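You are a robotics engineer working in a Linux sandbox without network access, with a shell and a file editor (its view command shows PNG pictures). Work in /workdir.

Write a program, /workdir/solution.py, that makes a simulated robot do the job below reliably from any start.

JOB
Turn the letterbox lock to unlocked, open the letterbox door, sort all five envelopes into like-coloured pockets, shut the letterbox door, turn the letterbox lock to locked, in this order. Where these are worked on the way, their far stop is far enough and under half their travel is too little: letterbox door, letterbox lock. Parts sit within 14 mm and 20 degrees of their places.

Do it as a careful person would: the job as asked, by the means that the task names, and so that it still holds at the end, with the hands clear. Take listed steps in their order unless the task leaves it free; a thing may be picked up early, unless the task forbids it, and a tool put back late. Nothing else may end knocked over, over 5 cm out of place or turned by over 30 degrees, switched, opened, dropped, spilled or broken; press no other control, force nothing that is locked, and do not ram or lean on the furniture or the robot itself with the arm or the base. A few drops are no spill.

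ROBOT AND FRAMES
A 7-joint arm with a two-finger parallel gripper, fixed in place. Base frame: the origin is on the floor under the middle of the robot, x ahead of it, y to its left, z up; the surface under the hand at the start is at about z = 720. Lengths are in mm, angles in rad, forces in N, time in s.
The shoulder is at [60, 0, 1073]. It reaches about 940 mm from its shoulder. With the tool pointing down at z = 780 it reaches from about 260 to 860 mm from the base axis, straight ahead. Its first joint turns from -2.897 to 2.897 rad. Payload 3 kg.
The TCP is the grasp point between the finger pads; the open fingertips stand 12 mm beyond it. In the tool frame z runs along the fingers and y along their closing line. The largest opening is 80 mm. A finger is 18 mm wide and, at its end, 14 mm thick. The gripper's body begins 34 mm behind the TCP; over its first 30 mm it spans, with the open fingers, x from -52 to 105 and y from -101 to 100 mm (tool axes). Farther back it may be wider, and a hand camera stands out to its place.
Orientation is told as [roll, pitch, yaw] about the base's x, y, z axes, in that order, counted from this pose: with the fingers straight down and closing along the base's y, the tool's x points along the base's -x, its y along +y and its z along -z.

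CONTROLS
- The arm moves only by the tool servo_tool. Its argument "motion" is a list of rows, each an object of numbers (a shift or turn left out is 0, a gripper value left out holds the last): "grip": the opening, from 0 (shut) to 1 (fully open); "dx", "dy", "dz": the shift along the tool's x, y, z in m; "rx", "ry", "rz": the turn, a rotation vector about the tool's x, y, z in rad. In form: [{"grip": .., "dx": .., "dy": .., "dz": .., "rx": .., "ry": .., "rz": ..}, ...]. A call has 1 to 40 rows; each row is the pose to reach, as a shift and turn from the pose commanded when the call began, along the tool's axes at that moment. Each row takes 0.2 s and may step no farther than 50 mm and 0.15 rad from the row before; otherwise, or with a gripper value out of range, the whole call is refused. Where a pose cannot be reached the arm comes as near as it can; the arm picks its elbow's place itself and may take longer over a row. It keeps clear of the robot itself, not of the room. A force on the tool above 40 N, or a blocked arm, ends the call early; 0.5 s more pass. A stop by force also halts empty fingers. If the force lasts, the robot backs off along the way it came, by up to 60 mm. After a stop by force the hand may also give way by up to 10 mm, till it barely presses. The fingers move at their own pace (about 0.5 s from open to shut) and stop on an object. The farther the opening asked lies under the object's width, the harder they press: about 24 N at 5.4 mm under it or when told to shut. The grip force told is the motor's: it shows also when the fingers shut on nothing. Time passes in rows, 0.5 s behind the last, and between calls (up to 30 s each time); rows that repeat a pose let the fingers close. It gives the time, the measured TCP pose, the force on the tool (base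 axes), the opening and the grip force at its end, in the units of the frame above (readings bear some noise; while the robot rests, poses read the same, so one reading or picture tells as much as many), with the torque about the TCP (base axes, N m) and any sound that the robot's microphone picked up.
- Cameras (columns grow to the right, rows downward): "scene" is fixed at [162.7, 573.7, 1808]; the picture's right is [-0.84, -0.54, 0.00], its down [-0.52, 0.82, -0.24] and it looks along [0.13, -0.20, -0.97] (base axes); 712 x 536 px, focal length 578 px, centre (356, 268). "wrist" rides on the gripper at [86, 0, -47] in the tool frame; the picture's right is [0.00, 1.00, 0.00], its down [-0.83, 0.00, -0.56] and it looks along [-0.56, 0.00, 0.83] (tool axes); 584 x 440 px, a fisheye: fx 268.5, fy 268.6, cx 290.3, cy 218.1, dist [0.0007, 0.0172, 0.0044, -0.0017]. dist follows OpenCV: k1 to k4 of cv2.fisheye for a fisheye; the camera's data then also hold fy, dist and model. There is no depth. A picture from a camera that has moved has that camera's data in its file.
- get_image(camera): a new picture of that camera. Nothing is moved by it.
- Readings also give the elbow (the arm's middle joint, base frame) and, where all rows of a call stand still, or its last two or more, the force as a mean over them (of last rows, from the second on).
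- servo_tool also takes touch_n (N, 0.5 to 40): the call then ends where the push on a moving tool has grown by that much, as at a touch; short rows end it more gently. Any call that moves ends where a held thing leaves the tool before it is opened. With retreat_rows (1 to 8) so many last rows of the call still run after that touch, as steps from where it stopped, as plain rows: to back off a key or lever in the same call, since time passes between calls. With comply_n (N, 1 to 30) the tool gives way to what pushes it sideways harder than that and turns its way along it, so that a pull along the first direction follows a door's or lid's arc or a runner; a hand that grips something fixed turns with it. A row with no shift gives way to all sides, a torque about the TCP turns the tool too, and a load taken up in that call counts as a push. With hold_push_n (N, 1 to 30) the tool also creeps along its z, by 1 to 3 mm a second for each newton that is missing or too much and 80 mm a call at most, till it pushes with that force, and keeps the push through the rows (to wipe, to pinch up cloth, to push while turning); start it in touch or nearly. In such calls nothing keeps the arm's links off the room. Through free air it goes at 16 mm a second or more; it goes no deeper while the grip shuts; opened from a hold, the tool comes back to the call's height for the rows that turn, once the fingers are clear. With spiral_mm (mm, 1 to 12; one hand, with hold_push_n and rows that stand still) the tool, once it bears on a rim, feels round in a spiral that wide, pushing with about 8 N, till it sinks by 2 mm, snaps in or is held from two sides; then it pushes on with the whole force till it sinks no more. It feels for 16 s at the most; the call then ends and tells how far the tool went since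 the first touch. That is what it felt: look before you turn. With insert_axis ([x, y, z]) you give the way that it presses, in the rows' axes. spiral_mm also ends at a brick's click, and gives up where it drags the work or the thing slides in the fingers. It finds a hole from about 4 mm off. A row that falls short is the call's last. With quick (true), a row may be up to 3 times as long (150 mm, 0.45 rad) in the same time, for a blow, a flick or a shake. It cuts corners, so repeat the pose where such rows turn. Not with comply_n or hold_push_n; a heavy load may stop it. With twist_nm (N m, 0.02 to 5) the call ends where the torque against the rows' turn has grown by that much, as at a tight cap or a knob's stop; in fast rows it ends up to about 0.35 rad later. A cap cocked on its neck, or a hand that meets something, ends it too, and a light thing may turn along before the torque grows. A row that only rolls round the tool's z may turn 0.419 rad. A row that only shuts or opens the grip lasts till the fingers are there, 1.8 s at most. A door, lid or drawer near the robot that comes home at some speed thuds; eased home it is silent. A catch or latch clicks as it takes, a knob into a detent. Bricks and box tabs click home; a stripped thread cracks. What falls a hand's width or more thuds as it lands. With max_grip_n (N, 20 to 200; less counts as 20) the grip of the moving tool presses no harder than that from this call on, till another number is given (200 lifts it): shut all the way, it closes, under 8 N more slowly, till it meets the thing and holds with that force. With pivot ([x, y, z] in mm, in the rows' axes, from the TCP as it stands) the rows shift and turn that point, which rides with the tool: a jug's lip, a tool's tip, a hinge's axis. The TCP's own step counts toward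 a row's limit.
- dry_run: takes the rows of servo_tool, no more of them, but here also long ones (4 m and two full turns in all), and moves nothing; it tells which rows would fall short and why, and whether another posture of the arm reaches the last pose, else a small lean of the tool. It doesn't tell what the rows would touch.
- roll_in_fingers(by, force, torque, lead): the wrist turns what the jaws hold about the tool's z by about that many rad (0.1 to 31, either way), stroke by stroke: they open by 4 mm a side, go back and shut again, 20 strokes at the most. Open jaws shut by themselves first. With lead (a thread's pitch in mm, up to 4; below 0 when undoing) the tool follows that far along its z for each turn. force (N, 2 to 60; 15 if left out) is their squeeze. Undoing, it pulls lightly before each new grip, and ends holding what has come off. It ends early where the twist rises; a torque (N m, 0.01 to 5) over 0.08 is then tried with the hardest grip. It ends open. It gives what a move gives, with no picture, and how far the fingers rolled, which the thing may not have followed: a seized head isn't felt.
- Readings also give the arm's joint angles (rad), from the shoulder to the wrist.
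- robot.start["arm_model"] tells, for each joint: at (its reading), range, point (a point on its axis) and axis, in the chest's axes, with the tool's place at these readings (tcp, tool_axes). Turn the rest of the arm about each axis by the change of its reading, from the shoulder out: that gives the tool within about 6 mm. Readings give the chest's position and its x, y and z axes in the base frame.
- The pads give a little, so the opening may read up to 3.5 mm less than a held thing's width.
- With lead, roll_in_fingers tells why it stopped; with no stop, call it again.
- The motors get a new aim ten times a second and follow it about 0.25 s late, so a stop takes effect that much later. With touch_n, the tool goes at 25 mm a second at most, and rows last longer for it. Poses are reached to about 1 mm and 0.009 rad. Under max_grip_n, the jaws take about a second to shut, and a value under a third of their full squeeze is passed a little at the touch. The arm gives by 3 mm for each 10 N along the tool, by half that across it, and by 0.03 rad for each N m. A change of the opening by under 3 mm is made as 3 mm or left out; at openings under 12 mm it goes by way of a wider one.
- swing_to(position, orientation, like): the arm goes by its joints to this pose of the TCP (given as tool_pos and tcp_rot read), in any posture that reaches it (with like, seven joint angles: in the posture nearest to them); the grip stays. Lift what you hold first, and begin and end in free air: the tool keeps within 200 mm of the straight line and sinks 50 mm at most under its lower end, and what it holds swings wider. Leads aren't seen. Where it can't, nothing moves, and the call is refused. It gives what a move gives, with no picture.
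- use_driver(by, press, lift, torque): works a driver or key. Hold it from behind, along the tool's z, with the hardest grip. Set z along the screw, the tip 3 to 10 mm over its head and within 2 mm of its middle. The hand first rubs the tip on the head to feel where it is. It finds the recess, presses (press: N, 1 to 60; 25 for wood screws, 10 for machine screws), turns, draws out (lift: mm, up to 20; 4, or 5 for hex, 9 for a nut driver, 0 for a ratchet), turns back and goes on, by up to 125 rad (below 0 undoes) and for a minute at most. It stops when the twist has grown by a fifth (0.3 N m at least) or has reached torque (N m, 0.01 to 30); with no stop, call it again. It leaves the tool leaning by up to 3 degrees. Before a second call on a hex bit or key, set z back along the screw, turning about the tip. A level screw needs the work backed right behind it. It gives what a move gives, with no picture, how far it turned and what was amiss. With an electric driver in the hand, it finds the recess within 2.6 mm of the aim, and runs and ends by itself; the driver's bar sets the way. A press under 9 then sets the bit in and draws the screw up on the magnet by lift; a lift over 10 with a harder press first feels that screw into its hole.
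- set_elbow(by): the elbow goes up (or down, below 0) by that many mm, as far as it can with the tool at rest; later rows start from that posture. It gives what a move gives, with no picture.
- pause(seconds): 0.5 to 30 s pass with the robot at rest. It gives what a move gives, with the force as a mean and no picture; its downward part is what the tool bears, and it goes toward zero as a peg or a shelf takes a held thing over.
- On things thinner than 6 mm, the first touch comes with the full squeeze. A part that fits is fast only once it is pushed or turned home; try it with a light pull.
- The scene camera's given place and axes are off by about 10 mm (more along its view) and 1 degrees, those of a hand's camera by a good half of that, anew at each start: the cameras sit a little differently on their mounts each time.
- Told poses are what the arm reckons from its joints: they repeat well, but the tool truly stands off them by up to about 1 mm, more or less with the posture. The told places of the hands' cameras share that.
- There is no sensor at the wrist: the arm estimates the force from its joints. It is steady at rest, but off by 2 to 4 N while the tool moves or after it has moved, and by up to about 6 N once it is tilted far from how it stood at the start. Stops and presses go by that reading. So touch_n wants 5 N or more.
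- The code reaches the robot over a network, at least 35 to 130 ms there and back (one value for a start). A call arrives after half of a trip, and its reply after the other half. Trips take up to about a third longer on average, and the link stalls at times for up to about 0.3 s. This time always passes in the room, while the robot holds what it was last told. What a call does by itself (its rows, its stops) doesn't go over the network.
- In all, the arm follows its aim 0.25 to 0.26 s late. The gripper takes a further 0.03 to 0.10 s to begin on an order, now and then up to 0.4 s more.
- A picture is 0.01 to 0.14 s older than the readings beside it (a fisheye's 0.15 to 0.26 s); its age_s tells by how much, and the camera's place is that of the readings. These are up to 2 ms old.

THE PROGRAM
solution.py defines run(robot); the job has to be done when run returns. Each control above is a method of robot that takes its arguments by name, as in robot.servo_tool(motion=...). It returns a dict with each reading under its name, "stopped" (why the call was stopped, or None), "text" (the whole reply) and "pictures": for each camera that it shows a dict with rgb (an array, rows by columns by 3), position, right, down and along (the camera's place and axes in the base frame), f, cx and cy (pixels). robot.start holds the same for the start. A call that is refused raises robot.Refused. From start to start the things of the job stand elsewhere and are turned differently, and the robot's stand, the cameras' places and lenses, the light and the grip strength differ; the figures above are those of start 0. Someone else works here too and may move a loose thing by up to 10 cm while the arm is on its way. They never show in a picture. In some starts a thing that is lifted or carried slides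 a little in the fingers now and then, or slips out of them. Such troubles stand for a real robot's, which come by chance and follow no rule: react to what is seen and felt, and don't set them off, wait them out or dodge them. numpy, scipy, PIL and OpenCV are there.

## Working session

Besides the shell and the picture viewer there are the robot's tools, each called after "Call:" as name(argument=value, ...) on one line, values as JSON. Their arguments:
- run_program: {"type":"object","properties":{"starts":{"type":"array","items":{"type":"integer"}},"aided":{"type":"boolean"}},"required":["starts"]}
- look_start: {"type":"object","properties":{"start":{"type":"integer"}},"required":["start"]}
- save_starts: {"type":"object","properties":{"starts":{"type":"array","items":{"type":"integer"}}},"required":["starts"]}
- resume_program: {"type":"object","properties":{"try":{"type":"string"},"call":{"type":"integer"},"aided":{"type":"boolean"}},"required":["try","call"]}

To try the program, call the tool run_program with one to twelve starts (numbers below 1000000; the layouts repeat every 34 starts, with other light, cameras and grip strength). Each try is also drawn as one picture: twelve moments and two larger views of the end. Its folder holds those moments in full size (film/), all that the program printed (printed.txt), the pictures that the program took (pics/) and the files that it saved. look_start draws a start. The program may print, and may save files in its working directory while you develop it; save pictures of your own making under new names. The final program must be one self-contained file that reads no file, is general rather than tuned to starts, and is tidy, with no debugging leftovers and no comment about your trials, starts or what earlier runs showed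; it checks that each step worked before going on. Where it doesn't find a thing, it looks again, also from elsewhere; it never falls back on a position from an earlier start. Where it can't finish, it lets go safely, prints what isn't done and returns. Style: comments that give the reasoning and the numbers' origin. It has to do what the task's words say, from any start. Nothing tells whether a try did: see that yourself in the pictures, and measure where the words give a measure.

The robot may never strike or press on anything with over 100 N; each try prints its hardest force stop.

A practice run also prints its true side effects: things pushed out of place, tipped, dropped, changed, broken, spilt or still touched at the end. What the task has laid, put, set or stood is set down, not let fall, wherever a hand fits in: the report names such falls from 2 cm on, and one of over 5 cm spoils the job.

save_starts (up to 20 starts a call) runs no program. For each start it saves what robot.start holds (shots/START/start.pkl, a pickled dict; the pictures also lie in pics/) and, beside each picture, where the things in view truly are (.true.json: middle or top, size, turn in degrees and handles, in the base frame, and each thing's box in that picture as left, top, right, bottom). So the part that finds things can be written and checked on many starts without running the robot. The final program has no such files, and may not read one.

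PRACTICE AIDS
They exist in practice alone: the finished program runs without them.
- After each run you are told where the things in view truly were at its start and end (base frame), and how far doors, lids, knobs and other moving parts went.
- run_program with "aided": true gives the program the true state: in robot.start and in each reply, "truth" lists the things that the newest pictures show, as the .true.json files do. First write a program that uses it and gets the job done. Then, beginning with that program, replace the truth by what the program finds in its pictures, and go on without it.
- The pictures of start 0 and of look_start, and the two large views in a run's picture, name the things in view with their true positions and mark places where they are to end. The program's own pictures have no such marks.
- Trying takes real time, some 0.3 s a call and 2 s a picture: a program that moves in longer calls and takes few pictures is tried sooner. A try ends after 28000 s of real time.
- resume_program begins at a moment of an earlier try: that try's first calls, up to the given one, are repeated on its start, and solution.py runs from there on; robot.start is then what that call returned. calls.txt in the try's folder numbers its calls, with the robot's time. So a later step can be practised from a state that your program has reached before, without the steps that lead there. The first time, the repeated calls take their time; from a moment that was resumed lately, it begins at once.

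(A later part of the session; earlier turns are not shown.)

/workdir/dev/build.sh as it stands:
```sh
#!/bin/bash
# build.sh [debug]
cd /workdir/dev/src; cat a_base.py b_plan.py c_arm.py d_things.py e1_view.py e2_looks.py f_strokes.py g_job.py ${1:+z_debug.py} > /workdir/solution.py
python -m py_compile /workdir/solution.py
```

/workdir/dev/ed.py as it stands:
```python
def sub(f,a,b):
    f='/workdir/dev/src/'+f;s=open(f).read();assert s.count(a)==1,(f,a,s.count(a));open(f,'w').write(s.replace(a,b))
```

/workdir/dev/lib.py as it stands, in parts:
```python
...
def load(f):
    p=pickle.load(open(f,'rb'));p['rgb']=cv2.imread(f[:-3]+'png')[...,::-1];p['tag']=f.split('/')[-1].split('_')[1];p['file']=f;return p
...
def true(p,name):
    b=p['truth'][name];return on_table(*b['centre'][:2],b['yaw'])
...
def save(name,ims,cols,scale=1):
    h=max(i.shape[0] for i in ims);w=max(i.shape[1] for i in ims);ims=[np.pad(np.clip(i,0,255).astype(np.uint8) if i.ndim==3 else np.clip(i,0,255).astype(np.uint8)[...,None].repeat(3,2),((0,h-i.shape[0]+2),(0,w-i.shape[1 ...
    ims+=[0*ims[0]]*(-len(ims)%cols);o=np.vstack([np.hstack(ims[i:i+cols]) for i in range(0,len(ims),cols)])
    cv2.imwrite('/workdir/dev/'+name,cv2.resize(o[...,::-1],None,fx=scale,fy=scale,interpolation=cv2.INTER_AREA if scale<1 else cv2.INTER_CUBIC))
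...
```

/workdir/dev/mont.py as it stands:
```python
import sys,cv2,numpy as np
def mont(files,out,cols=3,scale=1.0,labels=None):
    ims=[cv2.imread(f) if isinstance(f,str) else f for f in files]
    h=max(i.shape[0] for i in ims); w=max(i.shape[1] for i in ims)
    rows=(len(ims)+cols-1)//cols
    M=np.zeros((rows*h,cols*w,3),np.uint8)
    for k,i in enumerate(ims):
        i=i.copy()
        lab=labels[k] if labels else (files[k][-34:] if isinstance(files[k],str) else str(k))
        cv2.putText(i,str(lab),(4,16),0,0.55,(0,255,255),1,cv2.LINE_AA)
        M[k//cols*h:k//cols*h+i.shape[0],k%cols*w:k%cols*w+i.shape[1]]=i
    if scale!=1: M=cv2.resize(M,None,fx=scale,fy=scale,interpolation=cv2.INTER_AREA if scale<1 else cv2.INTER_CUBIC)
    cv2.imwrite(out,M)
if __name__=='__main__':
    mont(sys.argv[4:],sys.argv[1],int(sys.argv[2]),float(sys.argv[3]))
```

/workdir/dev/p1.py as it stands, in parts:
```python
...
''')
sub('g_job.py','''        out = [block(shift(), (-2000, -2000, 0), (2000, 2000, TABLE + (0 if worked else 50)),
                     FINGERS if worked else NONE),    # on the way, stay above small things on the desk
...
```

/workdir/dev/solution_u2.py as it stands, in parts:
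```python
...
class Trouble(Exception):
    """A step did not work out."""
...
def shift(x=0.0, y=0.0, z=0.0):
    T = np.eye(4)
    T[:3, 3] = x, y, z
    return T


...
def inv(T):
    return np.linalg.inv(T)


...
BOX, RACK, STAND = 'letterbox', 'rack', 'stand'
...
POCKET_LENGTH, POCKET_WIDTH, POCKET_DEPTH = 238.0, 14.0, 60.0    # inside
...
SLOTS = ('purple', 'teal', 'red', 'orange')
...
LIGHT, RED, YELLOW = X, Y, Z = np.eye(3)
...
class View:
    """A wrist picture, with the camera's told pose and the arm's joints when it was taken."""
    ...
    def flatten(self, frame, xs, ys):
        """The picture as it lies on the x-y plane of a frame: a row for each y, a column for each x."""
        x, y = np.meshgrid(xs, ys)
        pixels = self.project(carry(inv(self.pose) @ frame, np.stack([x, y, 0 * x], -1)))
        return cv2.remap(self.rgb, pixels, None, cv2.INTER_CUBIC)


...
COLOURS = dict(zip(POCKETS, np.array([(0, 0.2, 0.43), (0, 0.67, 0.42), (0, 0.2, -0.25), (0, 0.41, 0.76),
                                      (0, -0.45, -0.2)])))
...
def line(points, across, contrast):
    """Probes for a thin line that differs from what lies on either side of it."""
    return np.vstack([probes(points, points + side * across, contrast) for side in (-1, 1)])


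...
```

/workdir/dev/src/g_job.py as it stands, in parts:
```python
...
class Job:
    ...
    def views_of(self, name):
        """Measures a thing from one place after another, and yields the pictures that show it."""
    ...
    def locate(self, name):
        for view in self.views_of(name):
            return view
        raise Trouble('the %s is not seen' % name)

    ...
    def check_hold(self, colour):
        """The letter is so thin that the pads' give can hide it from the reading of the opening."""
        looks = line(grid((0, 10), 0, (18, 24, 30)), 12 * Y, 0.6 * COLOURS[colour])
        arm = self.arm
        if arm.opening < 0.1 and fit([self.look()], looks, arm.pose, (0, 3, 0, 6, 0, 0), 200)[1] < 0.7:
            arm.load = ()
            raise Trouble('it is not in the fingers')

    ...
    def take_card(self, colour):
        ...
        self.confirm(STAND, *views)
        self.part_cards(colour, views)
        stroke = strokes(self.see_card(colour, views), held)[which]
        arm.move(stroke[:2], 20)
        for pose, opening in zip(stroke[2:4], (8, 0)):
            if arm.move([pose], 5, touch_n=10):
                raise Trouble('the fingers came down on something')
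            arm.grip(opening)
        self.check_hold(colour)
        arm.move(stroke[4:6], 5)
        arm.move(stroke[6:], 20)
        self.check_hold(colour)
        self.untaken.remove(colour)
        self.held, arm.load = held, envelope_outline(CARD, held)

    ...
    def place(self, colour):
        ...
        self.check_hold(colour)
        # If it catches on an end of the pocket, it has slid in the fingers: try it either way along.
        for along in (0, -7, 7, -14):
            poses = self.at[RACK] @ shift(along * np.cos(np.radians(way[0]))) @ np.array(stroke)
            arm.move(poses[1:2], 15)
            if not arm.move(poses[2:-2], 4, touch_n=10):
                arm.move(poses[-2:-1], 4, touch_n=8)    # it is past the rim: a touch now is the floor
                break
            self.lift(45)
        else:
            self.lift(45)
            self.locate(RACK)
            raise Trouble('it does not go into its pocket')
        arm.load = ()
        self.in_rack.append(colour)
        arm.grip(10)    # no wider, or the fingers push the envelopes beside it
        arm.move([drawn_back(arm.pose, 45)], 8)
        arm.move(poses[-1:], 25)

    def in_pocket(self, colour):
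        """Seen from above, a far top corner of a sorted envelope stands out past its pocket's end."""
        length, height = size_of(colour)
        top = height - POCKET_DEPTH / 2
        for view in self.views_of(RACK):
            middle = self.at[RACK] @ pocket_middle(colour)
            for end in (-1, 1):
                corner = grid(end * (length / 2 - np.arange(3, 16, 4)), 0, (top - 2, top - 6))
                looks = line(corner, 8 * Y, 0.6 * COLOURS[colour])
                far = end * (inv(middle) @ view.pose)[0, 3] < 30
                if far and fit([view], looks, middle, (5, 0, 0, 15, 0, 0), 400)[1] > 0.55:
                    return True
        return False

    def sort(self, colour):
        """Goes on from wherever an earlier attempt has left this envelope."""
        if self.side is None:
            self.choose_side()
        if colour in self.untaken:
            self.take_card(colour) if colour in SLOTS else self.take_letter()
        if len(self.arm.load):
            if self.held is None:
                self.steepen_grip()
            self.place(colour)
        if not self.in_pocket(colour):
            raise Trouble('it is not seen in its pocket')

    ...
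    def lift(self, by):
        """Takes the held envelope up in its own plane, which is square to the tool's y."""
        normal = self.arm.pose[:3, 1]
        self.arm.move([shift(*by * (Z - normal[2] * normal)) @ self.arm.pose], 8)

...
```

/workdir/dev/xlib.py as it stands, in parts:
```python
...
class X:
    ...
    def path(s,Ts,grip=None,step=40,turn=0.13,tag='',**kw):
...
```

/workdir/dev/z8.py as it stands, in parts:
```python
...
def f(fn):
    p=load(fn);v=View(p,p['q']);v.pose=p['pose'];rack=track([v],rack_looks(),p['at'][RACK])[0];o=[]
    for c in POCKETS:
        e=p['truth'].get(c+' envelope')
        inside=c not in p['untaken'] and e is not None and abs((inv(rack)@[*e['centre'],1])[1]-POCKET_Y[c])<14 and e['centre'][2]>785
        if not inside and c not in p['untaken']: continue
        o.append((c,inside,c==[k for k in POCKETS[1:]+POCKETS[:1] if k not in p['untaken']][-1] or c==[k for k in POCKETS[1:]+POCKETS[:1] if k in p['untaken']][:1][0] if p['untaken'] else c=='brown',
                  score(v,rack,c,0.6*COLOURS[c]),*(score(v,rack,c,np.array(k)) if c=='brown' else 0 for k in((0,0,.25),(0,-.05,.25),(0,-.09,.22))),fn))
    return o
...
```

```bash
cd /workdir/dev; cat > z9.py <<'EOF'
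exec(open('lib.py').read())
R=pickle.load(open('z8.pkl','rb'))
lo=sorted([r for r in R if r[0]=='brown' and r[1] and r[2]],key=lambda r:r[5])[:5]
fp=[r for r in R if r[0]!='brown' and not r[1] and r[2] and r[3]>.55]
ims=[]
for r in lo+fp:
    p=load(r[-1]);v=View(p,p['q']);v.pose=p['pose'];rack=p['at'][RACK]
    im=v.flatten(rack@shift(z=125),np.arange(-150,150,.6),np.arange(-110,110,.6));im=np.clip(im*1.4,0,255).astype(np.uint8).copy()
    e=p['truth'][r[0]+' envelope'];loc=(inv(rack)@[*e['centre'],1])[:3]
    cv2.putText(im,f'{r[0]} {r[1]} {r[3]:.2f} {r[5]:.2f}',(5,18),0,.6,(255,255,0),2);ims.append(im)
    print(r[0],r[1],r[-1].split('/')[3:],'env',loc,'cam',(inv(rack)@v.pose)[:3,3],'side',p['side'],[f.split('/')[-1][:3] for f in sorted(glob.glob(os.path.dirname(r[-1])+'/*inpocket*.pkl'))])
save('m1.png',ims,4,0.8)
EOF
python z9.py
```

```text
brown True ['043_start63', 'v42_inpocket-viewsof_wrist.pkl'] env [  2.4 -60.6  71. ] cam [112.1   2.  329.5] side -1 ['v22', 'v26', 'v30', 'v34', 'v42', 'v43']
brown True ['042_start43', 'v42_inpocket-viewsof_wrist.pkl'] env [  0.2 -45.9  71. ] cam [-171.1   -4.9  298.1] side 1 ['v22', 'v26', 'v30', 'v34', 'v42', 'v43']
brown True ['042_start47', 'v42_inpocket-viewsof_wrist.pkl'] env [  0.8 -49.4  71. ] cam [117.   -3.3 321.9] side 1 ['v22', 'v26', 'v30', 'v34', 'v42', 'v43', 'v44']
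brown True ['043_start57', 'v42_inpocket-viewsof_wrist.pkl'] env [ -3.4 -47.6  71. ] cam [105.7   4.  324.8] side 1 ['v22', 'v26', 'v30', 'v34', 'v42']
brown True ['043_start62', 'v42_inpocket-viewsof_wrist.pkl'] env [ -2.4 -46.   71. ] cam [109.4  -6.  330.2] side 1 ['v22', 'v26', 'v30', 'v34', 'v42']
orange False ['043_start60', 'v26_inpocket-viewsof_wrist.pkl'] env [-125.3  158.8   61. ] cam [111.6   3.2 317.8] side 1 ['v22', 'v26', 'v30', 'v34', 'v42']
teal False ['043_start62', 'v30_inpocket-viewsof_wrist.pkl'] env [ 50.3 282.9  61. ] cam [109.7  -5.9 330.2] side 1 ['v22', 'v26', 'v30', 'v34', 'v42']
orange False ['040_start26', 'v17_inpocket-locate_wrist.pkl'] env [-125.5  158.6   61. ] cam [116.7   4.7 329.6] side 1 ['v14', 'v17', 'v20', 'v23']
```

View /workdir/dev/m1.png

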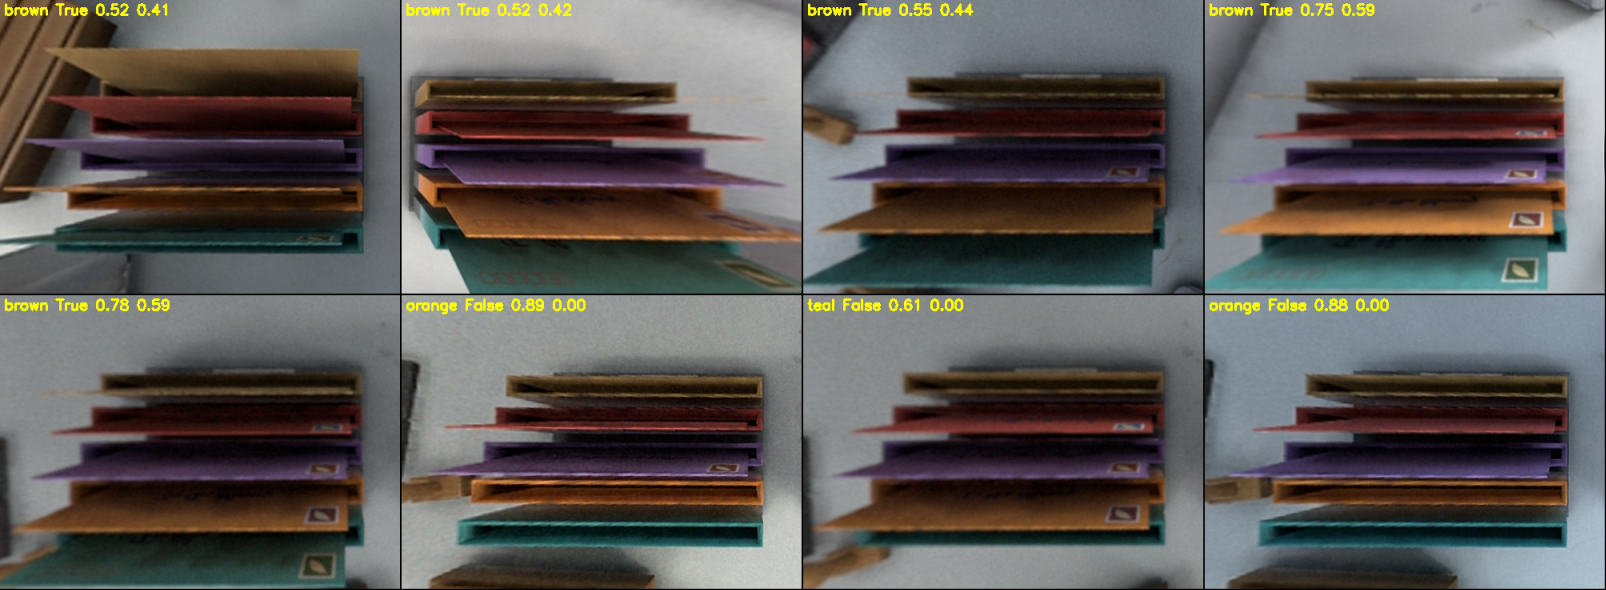

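```bash
cd /workdir/dev; PYTHONPATH=. python - <<'EOF'
from ed import sub
sub('g_job.py', """        self.check_hold(colour)
        # If it catches on""", """        self.check_hold(colour)
        self.in_rack.append(colour)    # from here on it falls into its pocket even if it slips
        # If it catches on""")
sub('g_job.py', """        else:
            self.lift(45)
            self.locate(RACK)
            raise Trouble('it does not go into its pocket')
        arm.load = ()
        self.in_rack.append(colour)
""", """        else:
            self.lift(45)
            self.in_rack.remove(colour)
            self.locate(RACK)
            raise Trouble('it does not go into its pocket')
        arm.load = ()
""")
sub('g_job.py', """        top = height - POCKET_DEPTH / 2
        for view in self.views_of(RACK):""", """        top = height - POCKET_DEPTH / 2
        # The red card may lean across the letter's pocket, so brown is told by a hue that red lacks.
        contrast = 0.6 * COLOURS[colour] if colour in SLOTS else 0.25 * YELLOW - 0.05 * RED
        for view in self.views_of(RACK):""")
sub('g_job.py', "looks = line(corner, 8 * Y, 0.6 * COLOURS[colour])", "looks = line(corner, 8 * Y, contrast)")
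sub('g_job.py', """        if not self.in_pocket(colour):
            raise""", """        if colour not in self.in_rack:
            raise Trouble('it was lost on the way')
        if not self.in_pocket(colour):
            raise""")
EOF
python - <<'EOF'
import pickle
R=pickle.load(open('/workdir/dev/z8.pkl','rb'))
print([(r[-1].split('/')[3],r[-1].split('/')[4][:3],round(r[5],2)) for r in R if r[0]=='brown' and r[1] and r[2] and r[5]<.72 or r[0]=='brown' and ('v43' in r[-1] or 'v44' in r[-1])])
EOF
python - <<'EOF'
import json,glob,numpy as np,cv2
ims=[cv2.resize(cv2.imread(f'/workdir/shots/{s}/pics/000_scene.png'),None,fx=.5,fy=.5,interpolation=cv2.INTER_AREA) for s in (0,2,5,7,9,12,17,19,24,28,32,33)]
cv2.imwrite('/workdir/dev/m1.png',np.vstack([np.hstack(ims[i:i+4]) for i in (0,4,8)]))
N={}
for s in range(34):
    for c in('wrist','scene'):
        for t in json.load(open(f'/workdir/shots/{s}/pics/000_{c}.true.json'))['things']: N.setdefault(t['name'],{})[s]=t
for n,v in N.items():
    t=list(v.values())[0];print(n,len(v),t.get('centre'),t.get('size'),t.get('yaw'))
EOF
```

```text
[('043_start64', 'v42', np.float64(0.72)), ('042_start48', 'v44', np.float64(0.76)), ('043_start59', 'v44', np.float64(0.79)), ('043_start60', 'v42', np.float64(0.61)), ('043_start62', 'v42', np.float64(0.59)), ('041_start23', 'v42', np.float64(0.62)), ('042_start43', 'v42', np.float64(0.42)), ('042_start43', 'v43', np.float64(0.73)), ('042_start47', 'v44', np.float64(0.77)), ('042_start47', 'v42', np.float64(0.44)), ('042_start47', 'v43', np.float64(0.74)), ('042_start40', 'v47', np.float64(0.67)), ('042_start51', 'v42', np.float64(0.69)), ('042_start53', 'v42', np.float64(0.69)), ('043_start63', 'v42', np.float64(0.41)), ('043_start63', 'v43', np.float64(0.69)), ('043_start55', 'v44', np.float64(0.72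)), ('043_start57', 'v42', np.float64(0.59)), ('042_start25', 'v42', np.float64(0.63)), ('047_start108', 'v43', np.float64(0.7))]
letterbox door 34 [343.0, 609.0, 858.0] None None
sorting rack 34 [605.0, 412.0, 776.0] [256.0, 172.0, 112.0] 56.0
red envelope 34 [371.0, 281.0, 781.0] [220.0, 110.0, 2.0] -50.0
purple envelope 34 [322.0, 240.0, 781.0] [220.0, 110.0, 2.0] -50.0
orange envelope 34 [396.0, 302.0, 781.0] [220.0, 110.0, 2.0] -50.0
teal envelope 34 [347.0, 261.0, 781.0] [220.0, 110.0, 2.0] -50.0
black key 22 [358.0, 552.0, 863.0] [40.0, 23.0, 6.0] 23.0
letterbox 21 [384.0, 627.0, 866.0] [215.0, 100.0, 292.0] -67.0
letter stand 23 [356.0, 269.0, 738.0] [236.0, 116.0, 36.0] -50.0
brown envelope 7 [417.0, 590.0, 832.0] [230.0, 120.0, 1.0] -124.0
letterbox lock 8 [355.0, 641.0, 863.0] None None
rubber stamp 8 [636.0, 262.0, 759.0] [62.0, 32.0, 78.0] -57.0
ink pad 1 [806.0, 134.0, 728.0] [110.0, 144.0, 16.0] -41.0
```

View /workdir/dev/m1.png

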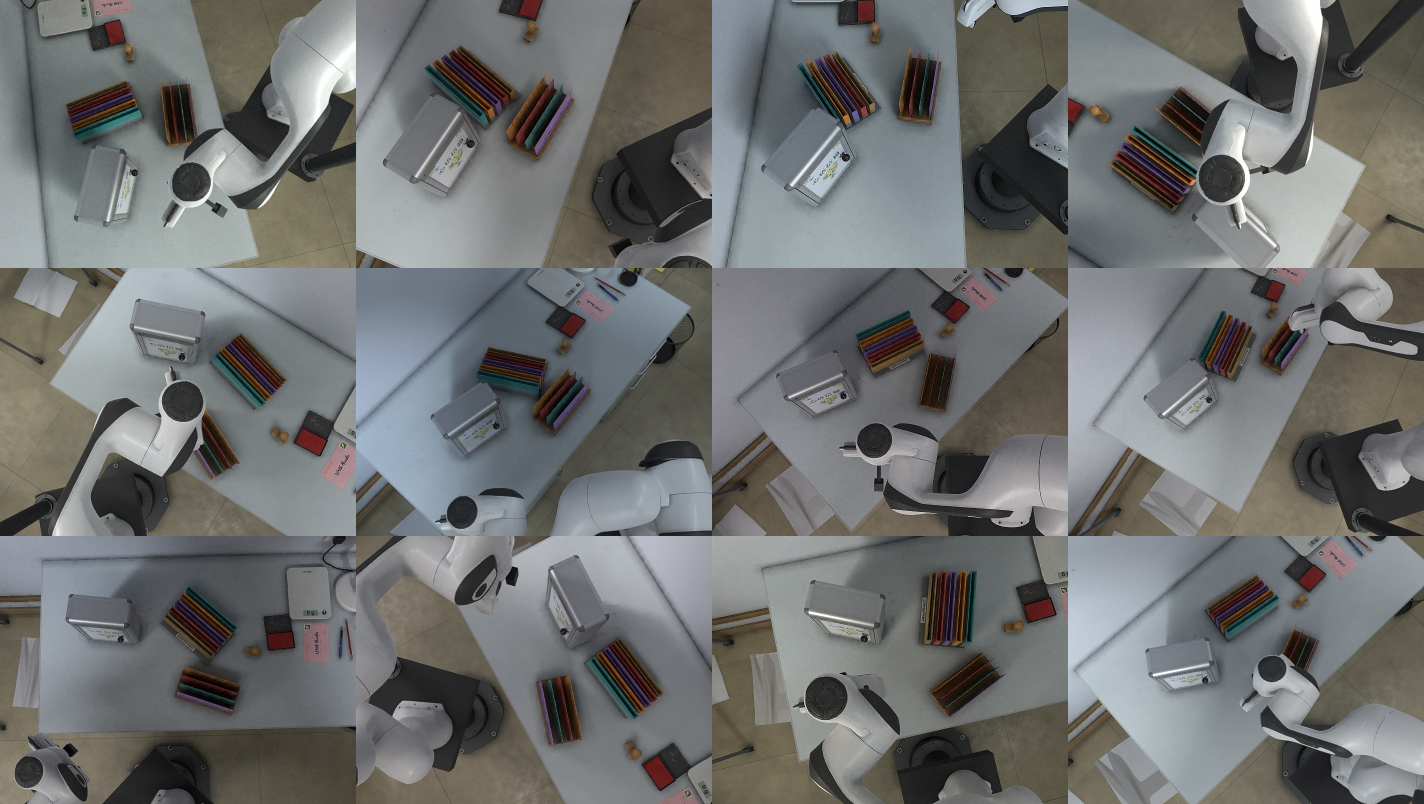

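```bash
cd /workdir/dev; ./build.sh; cp ../solution.py solution_u3.py; rm -rf src_old13; cp -r src src_old13; awk 'length>110' ../solution.py
```

```text
(no output)
```

Call:
run_program(starts=[124,125,126,127,128,129,130,131,132,133,142,154], aided=false)

```text
start 124: the program ran to its end; ended at 667 s after 403 calls; force stops 0; side effects: none; picture: runs/052_start124/film.png
truly, at the start (base frame, mm): letterbox door middle [395.0, 610.0, 858.0], turned to 0.0 degrees (shut 0.0, open 112.0); sorting rack middle [636.0, 482.0, 776.0], turned 78.0 degrees; red envelope middle [505.0, 275.0, 781.0], turned -40.0 degrees; purple envelope middle [464.0, 226.0, 781.0], turned -40.0 degrees; orange envelope middle [525.0, 299.0, 781.0], turned -40.0 degrees; teal envelope middle [484.0, 250.0, 781.0], turned -40.0 degrees; letter stand middle [493.0, 260.0, 738.0], turned -40.0 degrees; rubber stamp middle [742.0, 226.0, 759.0], turned -57.0 degrees
truly, at the end (base frame, mm): letterbox lock middle [465.0, 596.0, 863.0], turned to 0.6 degrees (shut 0.0, open 90.0); letterbox door middle [399.0, 612.0, 858.0], turned to 0.0 degrees (shut 0.0, open 112.0); sorting rack middle [636.0, 482.0, 776.0], turned 78.0 degrees; brown envelope middle [694.0, 467.0, 791.0], turned 78.0 degrees; red envelope middle [662.0, 476.0, 796.0], turned -102.0 degrees; purple envelope middle [631.0, 483.0, 806.0], turned -102.0 degrees; orange envelope middle [600.0, 489.0, 816.0], turned -102.0 degrees; teal envelope middle [568.0, 496.0, 826.0], turned -102.0 degrees; black key middle [452.0, 584.0, 863.0], turned 70.0 degrees; letterbox middle [414.0, 654.0, 866.0], turned -20.0 degrees; letter stand middle [493.0, 260.0, 738.0], turned -39.0 degrees
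truly, parts that move: letterbox door turns from 0 (shut) to 112 (open) degrees: 0 at the start, 0 to 112 on the way, 0 at the end; letterbox lock turns from 0 (shut) to 90 (open) degrees: 0 at the start, 0 to 89.8 on the way, 0.6 at the end; letter scale tare button slides from 0 (shut) to 2 (open) mm: -0 at the start, -0 to -0 on the way, -0 at the end

start 125: the program ran to its end; ended at 706 s after 403 calls; force stops 1, the hardest at 40 N; side effects: none; picture: runs/052_start125/film.png
truly, at the start (base frame, mm): letterbox lock middle [428.0, 635.0, 863.0], turned to 0.0 degrees (shut 0.0, open 90.0); letterbox door middle [376.0, 677.0, 858.0], turned to 0.0 degrees (shut 0.0, open 112.0); sorting rack middle [658.0, 499.0, 776.0], turned -162.0 degrees; brown envelope middle [418.0, 708.0, 832.0], turned -135.0 degrees; red envelope middle [409.0, 354.0, 781.0], turned -44.0 degrees; purple envelope middle [364.0, 309.0, 781.0], turned -44.0 degrees; orange envelope middle [431.0, 377.0, 781.0], turned -44.0 degrees; teal envelope middle [387.0, 332.0, 781.0], turned -44.0 degrees; letter stand middle [395.0, 341.0, 738.0], turned -44.0 degrees; black key middle [411.0, 629.0, 863.0], turned 45.0 degrees; letterbox middle [407.0, 709.0, 866.0], turned -45.0 degrees
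truly, at the end (base frame, mm): letterbox lock middle [429.0, 637.0, 863.0], turned to 1.8 degrees (shut 0.0, open 90.0); letterbox door middle [376.0, 679.0, 858.0], turned to 0.0 degrees (shut 0.0, open 112.0); sorting rack middle [658.0, 499.0, 776.0], turned -162.0 degrees; brown envelope middle [643.0, 545.0, 791.0], turned 18.0 degrees; red envelope middle [647.0, 514.0, 796.0], turned -162.0 degrees; purple envelope middle [660.0, 484.0, 806.0], turned -162.0 degrees; orange envelope middle [676.0, 456.0, 816.0], turned -162.0 degrees; teal envelope middle [682.0, 424.0, 826.0], turned -162.0 degrees; black key middle [412.0, 631.0, 863.0], turned 45.0 degrees; letterbox middle [407.0, 711.0, 866.0], turned -44.0 degrees; letter stand middle [396.0, 341.0, 738.0], turned -44.0 degrees
truly, parts that move: letterbox lock turns from 0 (shut) to 90 (open) degrees: 0 at the start, 0 to 88.4 on the way, 1.8 at the end; letterbox door turns from 0 (shut) to 112 (open) degrees: 0 at the start, 0 to 112 on the way, 0 at the end

start 126: the program ran to its end; ended at 647 s after 387 calls; force stops 0; side effects: none; picture: runs/052_start126/film.png
truly, at the start (base frame, mm): letterbox door middle [348.0, 637.0, 858.0], turned to 0.0 degrees (shut 0.0, open 112.0); sorting rack middle [624.0, 420.0, 776.0], turned -88.0 degrees; red envelope middle [476.0, 224.0, 781.0], turned -65.0 degrees; purple envelope middle [418.0, 197.0, 781.0], turned -65.0 degrees; orange envelope middle [505.0, 238.0, 781.0], turned -65.0 degrees; teal envelope middle [447.0, 210.0, 781.0], turned -65.0 degrees; letter stand middle [459.0, 216.0, 738.0], turned -65.0 degrees; rubber stamp middle [707.0, 191.0, 759.0], turned -57.0 degrees
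truly, at the end (base frame, mm): letterbox lock middle [395.0, 591.0, 863.0], turned to 2.0 degrees (shut 0.0, open 90.0); letterbox door middle [349.0, 640.0, 858.0], turned to 0.1 degrees (shut 0.0, open 112.0); sorting rack middle [624.0, 420.0, 776.0], turned -88.0 degrees; brown envelope middle [564.0, 419.0, 791.0], turned 92.0 degrees; red envelope middle [598.0, 417.0, 796.0], turned -88.0 degrees; purple envelope middle [630.0, 423.0, 806.0], turned -88.0 degrees; orange envelope middle [662.0, 424.0, 816.0], turned -88.0 degrees; teal envelope middle [694.0, 425.0, 826.0], turned -88.0 degrees; black key middle [378.0, 588.0, 863.0], turned 37.0 degrees; letterbox middle [384.0, 667.0, 866.0], turned -53.0 degrees
truly, parts that move: letterbox door turns from 0 (shut) to 112 (open) degrees: 0 at the start, 0 to 110 on the way, 0.1 at the end; letterbox lock turns from 0 (shut) to 90 (open) degrees: 0 at the start, 0 to 87.8 on the way, 2 at the end

start 127: the program ran to its end; ended at 664 s after 405 calls; force stops 0; side effects: none; picture: runs/052_start127/film.png
truly, at the start (base frame, mm): letterbox lock middle [527.0, 535.0, 863.0], turned to 0.0 degrees (shut 0.0, open 90.0); letterbox door middle [467.0, 564.0, 858.0], turned to 0.0 degrees (shut 0.0, open 112.0); sorting rack middle [679.0, 372.0, 776.0], turned -166.0 degrees; red envelope middle [536.0, 158.0, 781.0], turned -56.0 degrees; purple envelope middle [483.0, 123.0, 781.0], turned -56.0 degrees; orange envelope middle [563.0, 176.0, 781.0], turned -56.0 degrees; teal envelope middle [509.0, 140.0, 781.0], turned -56.0 degrees; letter stand middle [520.0, 147.0, 738.0], turned -56.0 degrees
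truly, at the end (base frame, mm): letterbox lock middle [520.0, 540.0, 863.0], turned to 1.3 degrees (shut 0.0, open 90.0); letterbox door middle [460.0, 570.0, 858.0], turned to 0.0 degrees (shut 0.0, open 112.0); sorting rack middle [679.0, 372.0, 776.0], turned -166.0 degrees; brown envelope middle [664.0, 418.0, 791.0], turned 14.0 degrees; red envelope middle [671.0, 388.0, 796.0], turned -166.0 degrees; purple envelope middle [678.0, 356.0, 806.0], turned -166.0 degrees; orange envelope middle [691.0, 327.0, 816.0], turned -166.0 degrees; teal envelope middle [694.0, 294.0, 826.0], turned -166.0 degrees; black key middle [505.0, 531.0, 863.0], turned 58.0 degrees; letterbox middle [484.0, 607.0, 866.0], turned -33.0 degrees; letter stand middle [520.0, 148.0, 738.0], turned -56.0 degrees
truly, parts that move: letterbox lock turns from 0 (shut) to 90 (open) degrees: 0 at the start, 0 to 89 on the way, 1.3 at the end; letterbox door turns from 0 (shut) to 112 (open) degrees: 0 at the start, 0 to 112 on the way, 0 at the end

start 128: the program ran to its end; ended at 728 s after 427 calls; force stops 0; side effects: none; picture: runs/052_start128/film.png
truly, at the start (base frame, mm): letterbox lock middle [398.0, 626.0, 863.0], turned to 0.0 degrees (shut 0.0, open 90.0); letterbox door middle [368.0, 686.0, 858.0], turned to 0.0 degrees (shut 0.0, open 112.0); sorting rack middle [651.0, 493.0, 776.0], turned 130.0 degrees; brown envelope middle [420.0, 697.0, 832.0], turned -160.0 degrees; red envelope middle [585.0, 274.0, 781.0], turned -48.0 degrees; purple envelope middle [538.0, 231.0, 781.0], turned -48.0 degrees; orange envelope middle [609.0, 296.0, 781.0], turned -48.0 degrees; teal envelope middle [561.0, 252.0, 781.0], turned -48.0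 degrees; black key middle [381.0, 628.0, 863.0], turned 20.0 degrees; letter stand middle [571.0, 261.0, 738.0], turned -48.0 degrees; letterbox middle [410.0, 702.0, 866.0], turned -70.0 degrees
truly, at the end (base frame, mm): letterbox lock middle [391.0, 620.0, 863.0], turned to 2.2 degrees (shut 0.0, open 90.0); letterbox door middle [364.0, 682.0, 858.0], turned to 0.0 degrees (shut 0.0, open 112.0); sorting rack middle [651.0, 493.0, 776.0], turned 130.0 degrees; brown envelope middle [687.0, 525.0, 791.0], turned -50.0 degrees; red envelope middle [664.0, 505.0, 796.0], turned -50.0 degrees; purple envelope middle [637.0, 487.0, 806.0], turned 130.0 degrees; orange envelope middle [613.0, 466.0, 816.0], turned 130.0 degrees; teal envelope middle [592.0, 441.0, 826.0], turned 130.0 degrees; black key middle [374.0, 623.0, 863.0], turned 18.0 degrees; letterbox middle [407.0, 695.0, 866.0], turned -73.0 degrees
truly, parts that move: letterbox lock turns from 0 (shut) to 90 (open) degrees: 0 at the start, 0 to 87.7 on the way, 2.2 at the end; letterbox door turns from 0 (shut) to 112 (open) degrees: 0 at the start, 0 to 112 on the way, 0 at the end

start 129: the program ran to its end; ended at 715 s after 423 calls; force stops 0; side effects: none; picture: runs/052_start129/film.png
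truly, at the start (base frame, mm): letterbox door middle [347.0, 680.0, 858.0], turned to 0.0 degrees (shut 0.0, open 112.0); sorting rack middle [605.0, 452.0, 776.0], turned 98.0 degrees; brown envelope middle [399.0, 692.0, 832.0], turned -158.0 degrees; red envelope middle [454.0, 233.0, 781.0], turned -57.0 degrees; purple envelope middle [401.0, 199.0, 781.0], turned -57.0 degrees; orange envelope middle [481.0, 251.0, 781.0], turned -57.0 degrees; teal envelope middle [427.0, 216.0, 781.0], turned -57.0 degrees; black key middle [361.0, 622.0, 863.0], turned 22.0 degrees; letterbox middle [389.0, 696.0, 866.0], turned -68.0 degrees
truly, at the end (base frame, mm): letterbox lock middle [375.0, 623.0, 863.0], turned to 2.4 degrees (shut 0.0, open 90.0); letterbox door middle [346.0, 683.0, 858.0], turned to 0.0 degrees (shut 0.0, open 112.0); sorting rack middle [605.0, 452.0, 776.0], turned 98.0 degrees; brown envelope middle [664.0, 459.0, 791.0], turned 98.0 degrees; red envelope middle [630.0, 462.0, 796.0], turned 98.0 degrees; purple envelope middle [599.0, 456.0, 806.0], turned -82.0 degrees; orange envelope middle [567.0, 450.0, 816.0], turned -82.0 degrees; teal envelope middle [535.0, 446.0, 826.0], turned -82.0 degrees; black key middle [358.0, 624.0, 863.0], turned 21.0 degrees; letterbox middle [388.0, 698.0, 866.0], turned -70.0 degrees
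truly, parts that move: letterbox door turns from 0 (shut) to 112 (open) degrees: 0 at the start, 0 to 112 on the way, 0 at the end; letterbox lock turns from 0 (shut) to 90 (open) degrees: 0 at the start, 0 to 88 on the way, 2.4 at the end; letter scale tare button slides from 0 (shut) to 2 (open) mm: -0 at the start, -0 to -0 on the way, -0 at the end

start 130: the program ran to its end; ended at 741 s after 434 calls; force stops 0; side effects: none; picture: runs/052_start130/film.png
truly, at the start (base frame, mm): letterbox door middle [392.0, 500.0, 858.0], turned to 0.0 degrees (shut 0.0, open 112.0); sorting rack middle [680.0, 371.0, 776.0], turned 142.0 degrees; red envelope middle [493.0, 196.0, 781.0], turned -63.0 degrees; purple envelope middle [436.0, 167.0, 781.0], turned -63.0 degrees; orange envelope middle [522.0, 211.0, 781.0], turned -63.0 degrees; teal envelope middle [465.0, 182.0, 781.0], turned -63.0 degrees; letter stand middle [476.0, 187.0, 738.0], turned -63.0 degrees; rubber stamp middle [778.0, 120.0, 759.0], turned -57.0 degrees; black key middle [425.0, 450.0, 863.0], turned 42.0 degrees
truly, at the end (base frame, mm): letterbox lock middle [434.0, 460.0, 863.0], turned to 1.5 degrees (shut 0.0, open 90.0); letterbox door middle [386.0, 507.0, 858.0], turned to 0.0 degrees (shut 0.0, open 112.0); sorting rack middle [680.0, 371.0, 776.0], turned 142.0 degrees; brown envelope middle [707.0, 411.0, 791.0], turned -38.0 degrees; red envelope middle [688.0, 387.0, 796.0], turned 142.0 degrees; purple envelope middle [667.0, 363.0, 806.0], turned 142.0 degrees; orange envelope middle [652.0, 334.0, 816.0], turned 142.0 degrees; teal envelope middle [630.0, 311.0, 826.0], turned 142.0 degrees; black key middle [416.0, 456.0, 863.0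], turned 40.0 degrees; letterbox middle [421.0, 536.0, 866.0], turned -51.0 degrees; letter stand middle [475.0, 187.0, 738.0], turned -63.0 degrees
truly, parts that move: letterbox door turns from 0 (shut) to 112 (open) degrees: 0 at the start, 0 to 112 on the way, 0 at the end; letterbox lock turns from 0 (shut) to 90 (open) degrees: 0 at the start, 0 to 88.3 on the way, 1.5 at the end

start 131: the program ran to its end; ended at 651 s after 396 calls; force stops 0; side effects: none; picture: runs/052_start131/film.png
truly, at the start (base frame, mm): letterbox door middle [364.0, 655.0, 858.0], turned to 0.0 degrees (shut 0.0, open 112.0); sorting rack middle [643.0, 489.0, 776.0], turned 10.0 degrees; red envelope middle [401.0, 387.0, 781.0], turned -54.0 degrees; purple envelope middle [349.0, 349.0, 781.0], turned -54.0 degrees; orange envelope middle [427.0, 406.0, 781.0], turned -54.0 degrees; teal envelope middle [375.0, 368.0, 781.0], turned -54.0 degrees
truly, at the end (base frame, mm): letterbox lock middle [392.0, 593.0, 863.0], turned to 2.7 degrees (shut 0.0, open 90.0); letterbox door middle [365.0, 655.0, 858.0], turned to 0.0 degrees (shut 0.0, open 112.0); sorting rack middle [643.0, 489.0, 776.0], turned 10.0 degrees; brown envelope middle [652.0, 430.0, 791.0], turned 10.0 degrees; red envelope middle [648.0, 463.0, 796.0], turned 10.0 degrees; purple envelope middle [642.0, 494.0, 806.0], turned 10.0 degrees; orange envelope middle [639.0, 526.0, 816.0], turned 10.0 degrees; teal envelope middle [630.0, 557.0, 826.0], turned 10.0 degrees; black key middle [374.0, 596.0, 863.0], turned 17.0 degrees; letterbox middle [408.0, 668.0, 866.0], turned -73.0 degrees; letter stand middle [387.0, 377.0, 738.0], turned -54.0 degrees
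truly, parts that move: letterbox door turns from 0 (shut) to 112 (open) degrees: 0 at the start, 0 to 112 on the way, 0 at the end; letterbox lock turns from 0 (shut) to 90 (open) degrees: 0 at the start, 0 to 87.3 on the way, 2.7 at the end

start 132: the program ran to its end; ended at 661 s after 390 calls; force stops 0; side effects: none; picture: runs/052_start132/film.png
truly, at the start (base frame, mm): letterbox lock middle [450.0, 571.0, 863.0], turned to 0.0 degrees (shut 0.0, open 90.0); letterbox door middle [403.0, 618.0, 858.0], turned to 0.0 degrees (shut 0.0, open 112.0); sorting rack middle [685.0, 387.0, 776.0], turned -79.0 degrees; brown envelope middle [448.0, 645.0, 832.0], turned -141.0 degrees; red envelope middle [553.0, 210.0, 781.0], turned -44.0 degrees; purple envelope middle [509.0, 164.0, 781.0], turned -44.0 degrees; orange envelope middle [575.0, 233.0, 781.0], turned -44.0 degrees; teal envelope middle [531.0, 187.0, 781.0], turned -44.0 degrees; letter stand middle [540.0, 196.0, 738.0], turned -44.0 degrees; black key middle [433.0, 567.0, 863.0], turned 39.0 degrees
truly, at the end (base frame, mm): letterbox lock middle [450.0, 574.0, 863.0], turned to 2.2 degrees (shut 0.0, open 90.0); letterbox door middle [403.0, 622.0, 858.0], turned to 0.0 degrees (shut 0.0, open 112.0); sorting rack middle [685.0, 387.0, 776.0], turned -79.0 degrees; brown envelope middle [625.0, 377.0, 791.0], turned -79.0 degrees; red envelope middle [659.0, 378.0, 797.0], turned -79.0 degrees; purple envelope middle [690.0, 388.0, 807.0], turned -79.0 degrees; orange envelope middle [721.0, 395.0, 817.0], turned -79.0 degrees; teal envelope middle [753.0, 397.0, 827.0], turned -79.0 degrees; black key middle [433.0, 570.0, 863.0], turned 39.0 degrees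; letterbox middle [438.0, 649.0, 866.0], turned -52.0 degrees
truly, parts that move: letterbox lock turns from 0 (shut) to 90 (open) degrees: 0 at the start, 0 to 87.3 on the way, 2.2 at the end; letterbox door turns from 0 (shut) to 112 (open) degrees: 0 at the start, 0 to 112 on the way, 0 at the end

start 133: the program ran to its end; ended at 686 s after 411 calls; force stops 0; side effects: none; picture: runs/052_start133/film.png
truly, at the start (base frame, mm): letterbox door middle [338.0, 685.0, 858.0], turned to 0.0 degrees (shut 0.0, open 112.0); sorting rack middle [614.0, 569.0, 776.0], turned -104.0 degrees; brown envelope middle [354.0, 735.0, 832.0], turned -100.0 degrees; red envelope middle [499.0, 366.0, 781.0], turned -44.0 degrees; purple envelope middle [455.0, 320.0, 781.0], turned -44.0 degrees; orange envelope middle [521.0, 390.0, 781.0], turned -44.0 degrees; teal envelope middle [477.0, 343.0, 781.0], turned -44.0 degrees; black key middle [394.0, 666.0, 863.0], turned 80.0 degrees; letterbox middle [345.0, 729.0, 866.0], turned -10.0 degrees
truly, at the end (base frame, mm): letterbox lock middle [410.0, 685.0, 863.0], turned to 1.4 degrees (shut 0.0, open 90.0); letterbox door middle [343.0, 686.0, 858.0], turned to 0.0 degrees (shut 0.0, open 112.0); sorting rack middle [614.0, 569.0, 776.0], turned -104.0 degrees; brown envelope middle [557.0, 587.0, 791.0], turned 76.0 degrees; red envelope middle [588.0, 574.0, 797.0], turned -104.0 degrees; purple envelope middle [619.0, 567.0, 806.0], turned -104.0 degrees; orange envelope middle [651.0, 563.0, 816.0], turned -104.0 degrees; teal envelope middle [683.0, 557.0, 826.0], turned -104.0 degrees; black key middle [400.0, 670.0, 863.0], turned 83.0 degrees; letterbox middle [349.0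, 730.0, 866.0], turned -8.0 degrees; letter stand middle [488.0, 354.0, 738.0], turned -42.0 degrees
truly, parts that move: letterbox door turns from 0 (shut) to 112 (open) degrees: 0 at the start, 0 to 112 on the way, 0 at the end; letterbox lock turns from 0 (shut) to 90 (open) degrees: 0 at the start, 0 to 88.4 on the way, 1.4 at the end

start 142: the program ran to its end; ended at 737 s after 441 calls; force stops 1, the hardest at 40 N; side effects: none; picture: runs/052_start142/film.png
truly, at the start (base frame, mm): letterbox door middle [318.0, 712.0, 858.0], turned to 0.0 degrees (shut 0.0, open 112.0); sorting rack middle [603.0, 531.0, 776.0], turned -19.0 degrees; red envelope middle [422.0, 410.0, 781.0], turned -32.0 degrees; purple envelope middle [387.0, 356.0, 781.0], turned -32.0 degrees; orange envelope middle [439.0, 437.0, 781.0], turned -32.0 degrees; teal envelope middle [404.0, 383.0, 781.0], turned -32.0 degrees; black key middle [327.0, 653.0, 863.0], turned 17.0 degrees; letter stand middle [411.0, 394.0, 738.0], turned -32.0 degrees; letterbox middle [361.0, 725.0, 866.0], turned -73.0 degrees
truly, at the end (base frame, mm): letterbox lock middle [346.0, 657.0, 863.0], turned to 0.1 degrees (shut 0.0, open 90.0); letterbox door middle [320.0, 719.0, 858.0], turned to 0.1 degrees (shut 0.0, open 112.0); sorting rack middle [603.0, 531.0, 776.0], turned -19.0 degrees; brown envelope middle [581.0, 475.0, 791.0], turned -19.0 degrees; red envelope middle [593.0, 506.0, 796.0], turned -19.0 degrees; purple envelope middle [602.0, 537.0, 806.0], turned -19.0 degrees; orange envelope middle [611.0, 568.0, 816.0], turned -19.0 degrees; teal envelope middle [624.0, 597.0, 826.0], turned -19.0 degrees; black key middle [329.0, 660.0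, 863.0], turned 17.0 degrees; letterbox middle [363.0, 732.0, 866.0], turned -74.0 degrees; letter stand middle [412.0, 396.0, 738.0], turned -32.0 degrees
truly, parts that move: letterbox door turns from 0 (shut) to 112 (open) degrees: 0 at the start, 0 to 112 on the way, 0.1 at the end; letterbox lock turns from 0 (shut) to 90 (open) degrees: 0 at the start, 0 to 89.3 on the way, 0.1 at the end

start 154: the program ran to its end; ended at 744 s after 437 calls; force stops 0; side effects: none; picture: runs/052_start154/film.png
truly, at the start (base frame, mm): letterbox door middle [372.0, 567.0, 858.0], turned to 0.0 degrees (shut 0.0, open 112.0); sorting rack middle [655.0, 501.0, 776.0], turned -127.0 degrees; red envelope middle [429.0, 321.0, 781.0], turned -54.0 degrees; purple envelope middle [376.0, 284.0, 781.0], turned -54.0 degrees; orange envelope middle [455.0, 340.0, 781.0], turned -54.0 degrees; teal envelope middle [402.0, 303.0, 781.0], turned -54.0 degrees; letter stand middle [413.0, 310.0, 738.0], turned -54.0 degrees; rubber stamp middle [707.0, 262.0, 759.0], turned -57.0 degrees
truly, at the end (base frame, mm): letterbox lock middle [439.0, 558.0, 863.0], turned to 2.2 degrees (shut 0.0, open 90.0); letterbox door middle [373.0, 571.0, 858.0], turned to 0.0 degrees (shut 0.0, open 112.0); sorting rack middle [655.0, 501.0, 776.0], turned -127.0 degrees; brown envelope middle [608.0, 538.0, 791.0], turned 53.0 degrees; red envelope middle [631.0, 514.0, 797.0], turned -127.0 degrees; purple envelope middle [661.0, 499.0, 807.0], turned -127.0 degrees; orange envelope middle [685.0, 479.0, 816.0], turned -127.0 degrees; teal envelope middle [709.0, 458.0, 826.0], turned -127.0 degrees; black key middle [426.0, 545.0, 863.0], turned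 73.0 degrees; letterbox middle [386.0, 614.0, 866.0], turned -17.0 degrees; letter stand middle [415.0, 312.0, 738.0], turned -54.0 degrees
truly, parts that move: letterbox door turns from 0 (shut) to 112 (open) degrees: 0 at the start, 0 to 112 on the way, 0 at the end; letterbox lock turns from 0 (shut) to 90 (open) degrees: 0 at the start, 0 to 87.3 on the way, 2.2 at the end; letter scale tare button slides from 0 (shut) to 2 (open) mm: -0 at the start, -0 to -0 on the way, -0 at the end
```

```bash
cd /workdir; for d in runs/052_start*; do [ -s $d/printed.txt ] && echo $d && cat $d/printed.txt; done; python - <<'EOF'
for d in ('052_start125','052_start142'):
    L=[l.split() for l in open(f'/workdir/runs/{d}/calls.txt')]
    t=[float(l[1]) for l in L]; o=''
    for i,l in enumerate(L):
        if l[3]=='servo_tool' and i>110: o+=f' {l[0]}:{t[i]-t[i-1]:.1f}'
        elif l[3]=='get_image' and i>110: o+=' |'
    print(d,o,'\n')
EOF
```

```text
052_start125  112:1.8 | 115:2.6 124:4.4 125:8.6 126:1.0 127:2.9 128:1.4 129:1.8 | 137:12.4 | 144:2.6 | 148:3.1 149:1.9 150:1.6 151:1.4 152:1.5 153:2.6 154:1.9 | 161:2.2 162:3.9 163:2.6 164:1.1 165:1.6 166:1.9 167:1.8 168:1.8 | 172:2.2 | 179:2.6 | 183:2.8 184:2.0 185:1.7 186:1.4 187:1.6 188:2.7 189:1.8 | 196:2.1 197:3.7 198:2.6 199:1.9 200:1.8 201:1.2 202:1.9 | 206:2.3 | 213:2.6 | 217:2.8 218:2.0 219:1.6 220:1.5 221:1.4 222:2.4 223:1.9 | 229:2.2 230:3.6 231:2.6 232:2.1 233:1.8 234:1.3 235:1.8 | 239:2.2 | 246:2.6 | 250:2.7 251:1.8 252:1.7 253:1.4 254:1.6 255:2.7 256:1.9 | 262:2.2 263:3.6 264:2.7 265:2.0 266:1.9 267:1.2 268:1.9 | 272:2.3 | | 288:4.4 289:5.2 290:1.7 291:3.3 292:2.4 293:2.2 | 296:1.4 | | 305:2.0 306:2.1 307:2.4 308:1.7 309:6.2 310:4.9 311:2.6 | 319:2.5 320:4.4 321:2.9 | 327:3.0 328:6.1 329:2.6 330:1.7 331:1.8 332:1.5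 333:1.8 | | 346:2.2 | 353:2.2 360:4.4 361:8.6 362:1.1 363:3.2 364:1.5 365:2.2 | 375:2.0 | 384:1.4 | 387:2.4 388:2.6 389:1.7 390:8.6 391:4.1 392:1.7 393:2.2 394:1.8 | 397:2.1 | 

052_start142  112:1.8 | 115:2.3 125:4.3 126:8.5 127:1.0 128:2.8 129:1.3 130:1.8 | 137:3.8 | 147:2.6 | 151:3.1 152:1.7 153:1.5 154:1.4 155:1.6 156:2.6 157:1.5 158:1.8 159:1.7 | 163:2.6 | 167:2.9 168:1.7 169:1.6 170:1.3 171:1.5 172:2.4 173:1.8 | 178:2.0 179:3.5 180:2.6 181:2.0 182:1.7 183:1.4 184:1.7 | 189:2.1 | 195:2.6 | 199:2.7 200:1.7 201:1.4 202:1.3 203:1.5 204:2.6 205:1.7 | 210:2.1 211:3.6 212:2.5 213:1.6 214:1.7 215:1.4 216:1.7 | 220:2.1 | 226:3.0 | 230:2.6 231:1.8 232:1.5 233:1.4 234:0.8 235:1.4 236:1.7 237:1.8 238:1.7 | 242:3.0 | 246:2.7 247:1.7 248:2.3 249:1.4 250:1.5 251:2.4 252:1.9 | 257:2.2 258:3.5 259:2.6 260:1.5 261:1.8 262:1.5 263:1.7 | 267:2.1 | 273:3.1 | 277:2.5 278:2.0 279:1.5 280:1.4 281:1.5 282:2.6 283:1.7 | 288:2.0 289:3.5 290:2.0 291:1.5 292:1.8 293:1.4 294:1.7 | 298:2.2 | | 317:4.0 318:4.9 319:1.6 320:3.1 321:2.4 322:2.1 | 325:1.4 | | 337:2.1 338:2.0 339:2.3 340:1.8 341:1.7 342:4.8 343:2.6 | 351:2.5 352:4.4 353:2.9 | 357:2.4 358:6.0 359:2.5 360:1.9 361:1.8 362:1.3 363:1.7 | 368:2.1 | 380:3.0 385:3.5 386:8.6 387:1.0 388:3.1 389:1.4 390:1.9 | 401:2.1 | 406:1.3 | 409:2.6 410:2.5 411:1.6 412:8.6 413:1.3 414:2.2 415:1.7 | 418:2.0 | 425:1.4 | 428:2.3 429:2.6 430:1.5 431:8.6 432:1.5 433:2.2 434:1.7 | 437:2.0 | 
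```

```bash
cd /workdir; cat > solution.py <<'EOF'
def run(robot):
    print('\n'.join(l for l in robot.start['text'].split('\n') if not l.startswith(('chest', 'joint', 'elbow'))))
    robot.pause(seconds=0.7)
    robot.get_image(camera='wrist')
EOF
```

```text
(no output)
```

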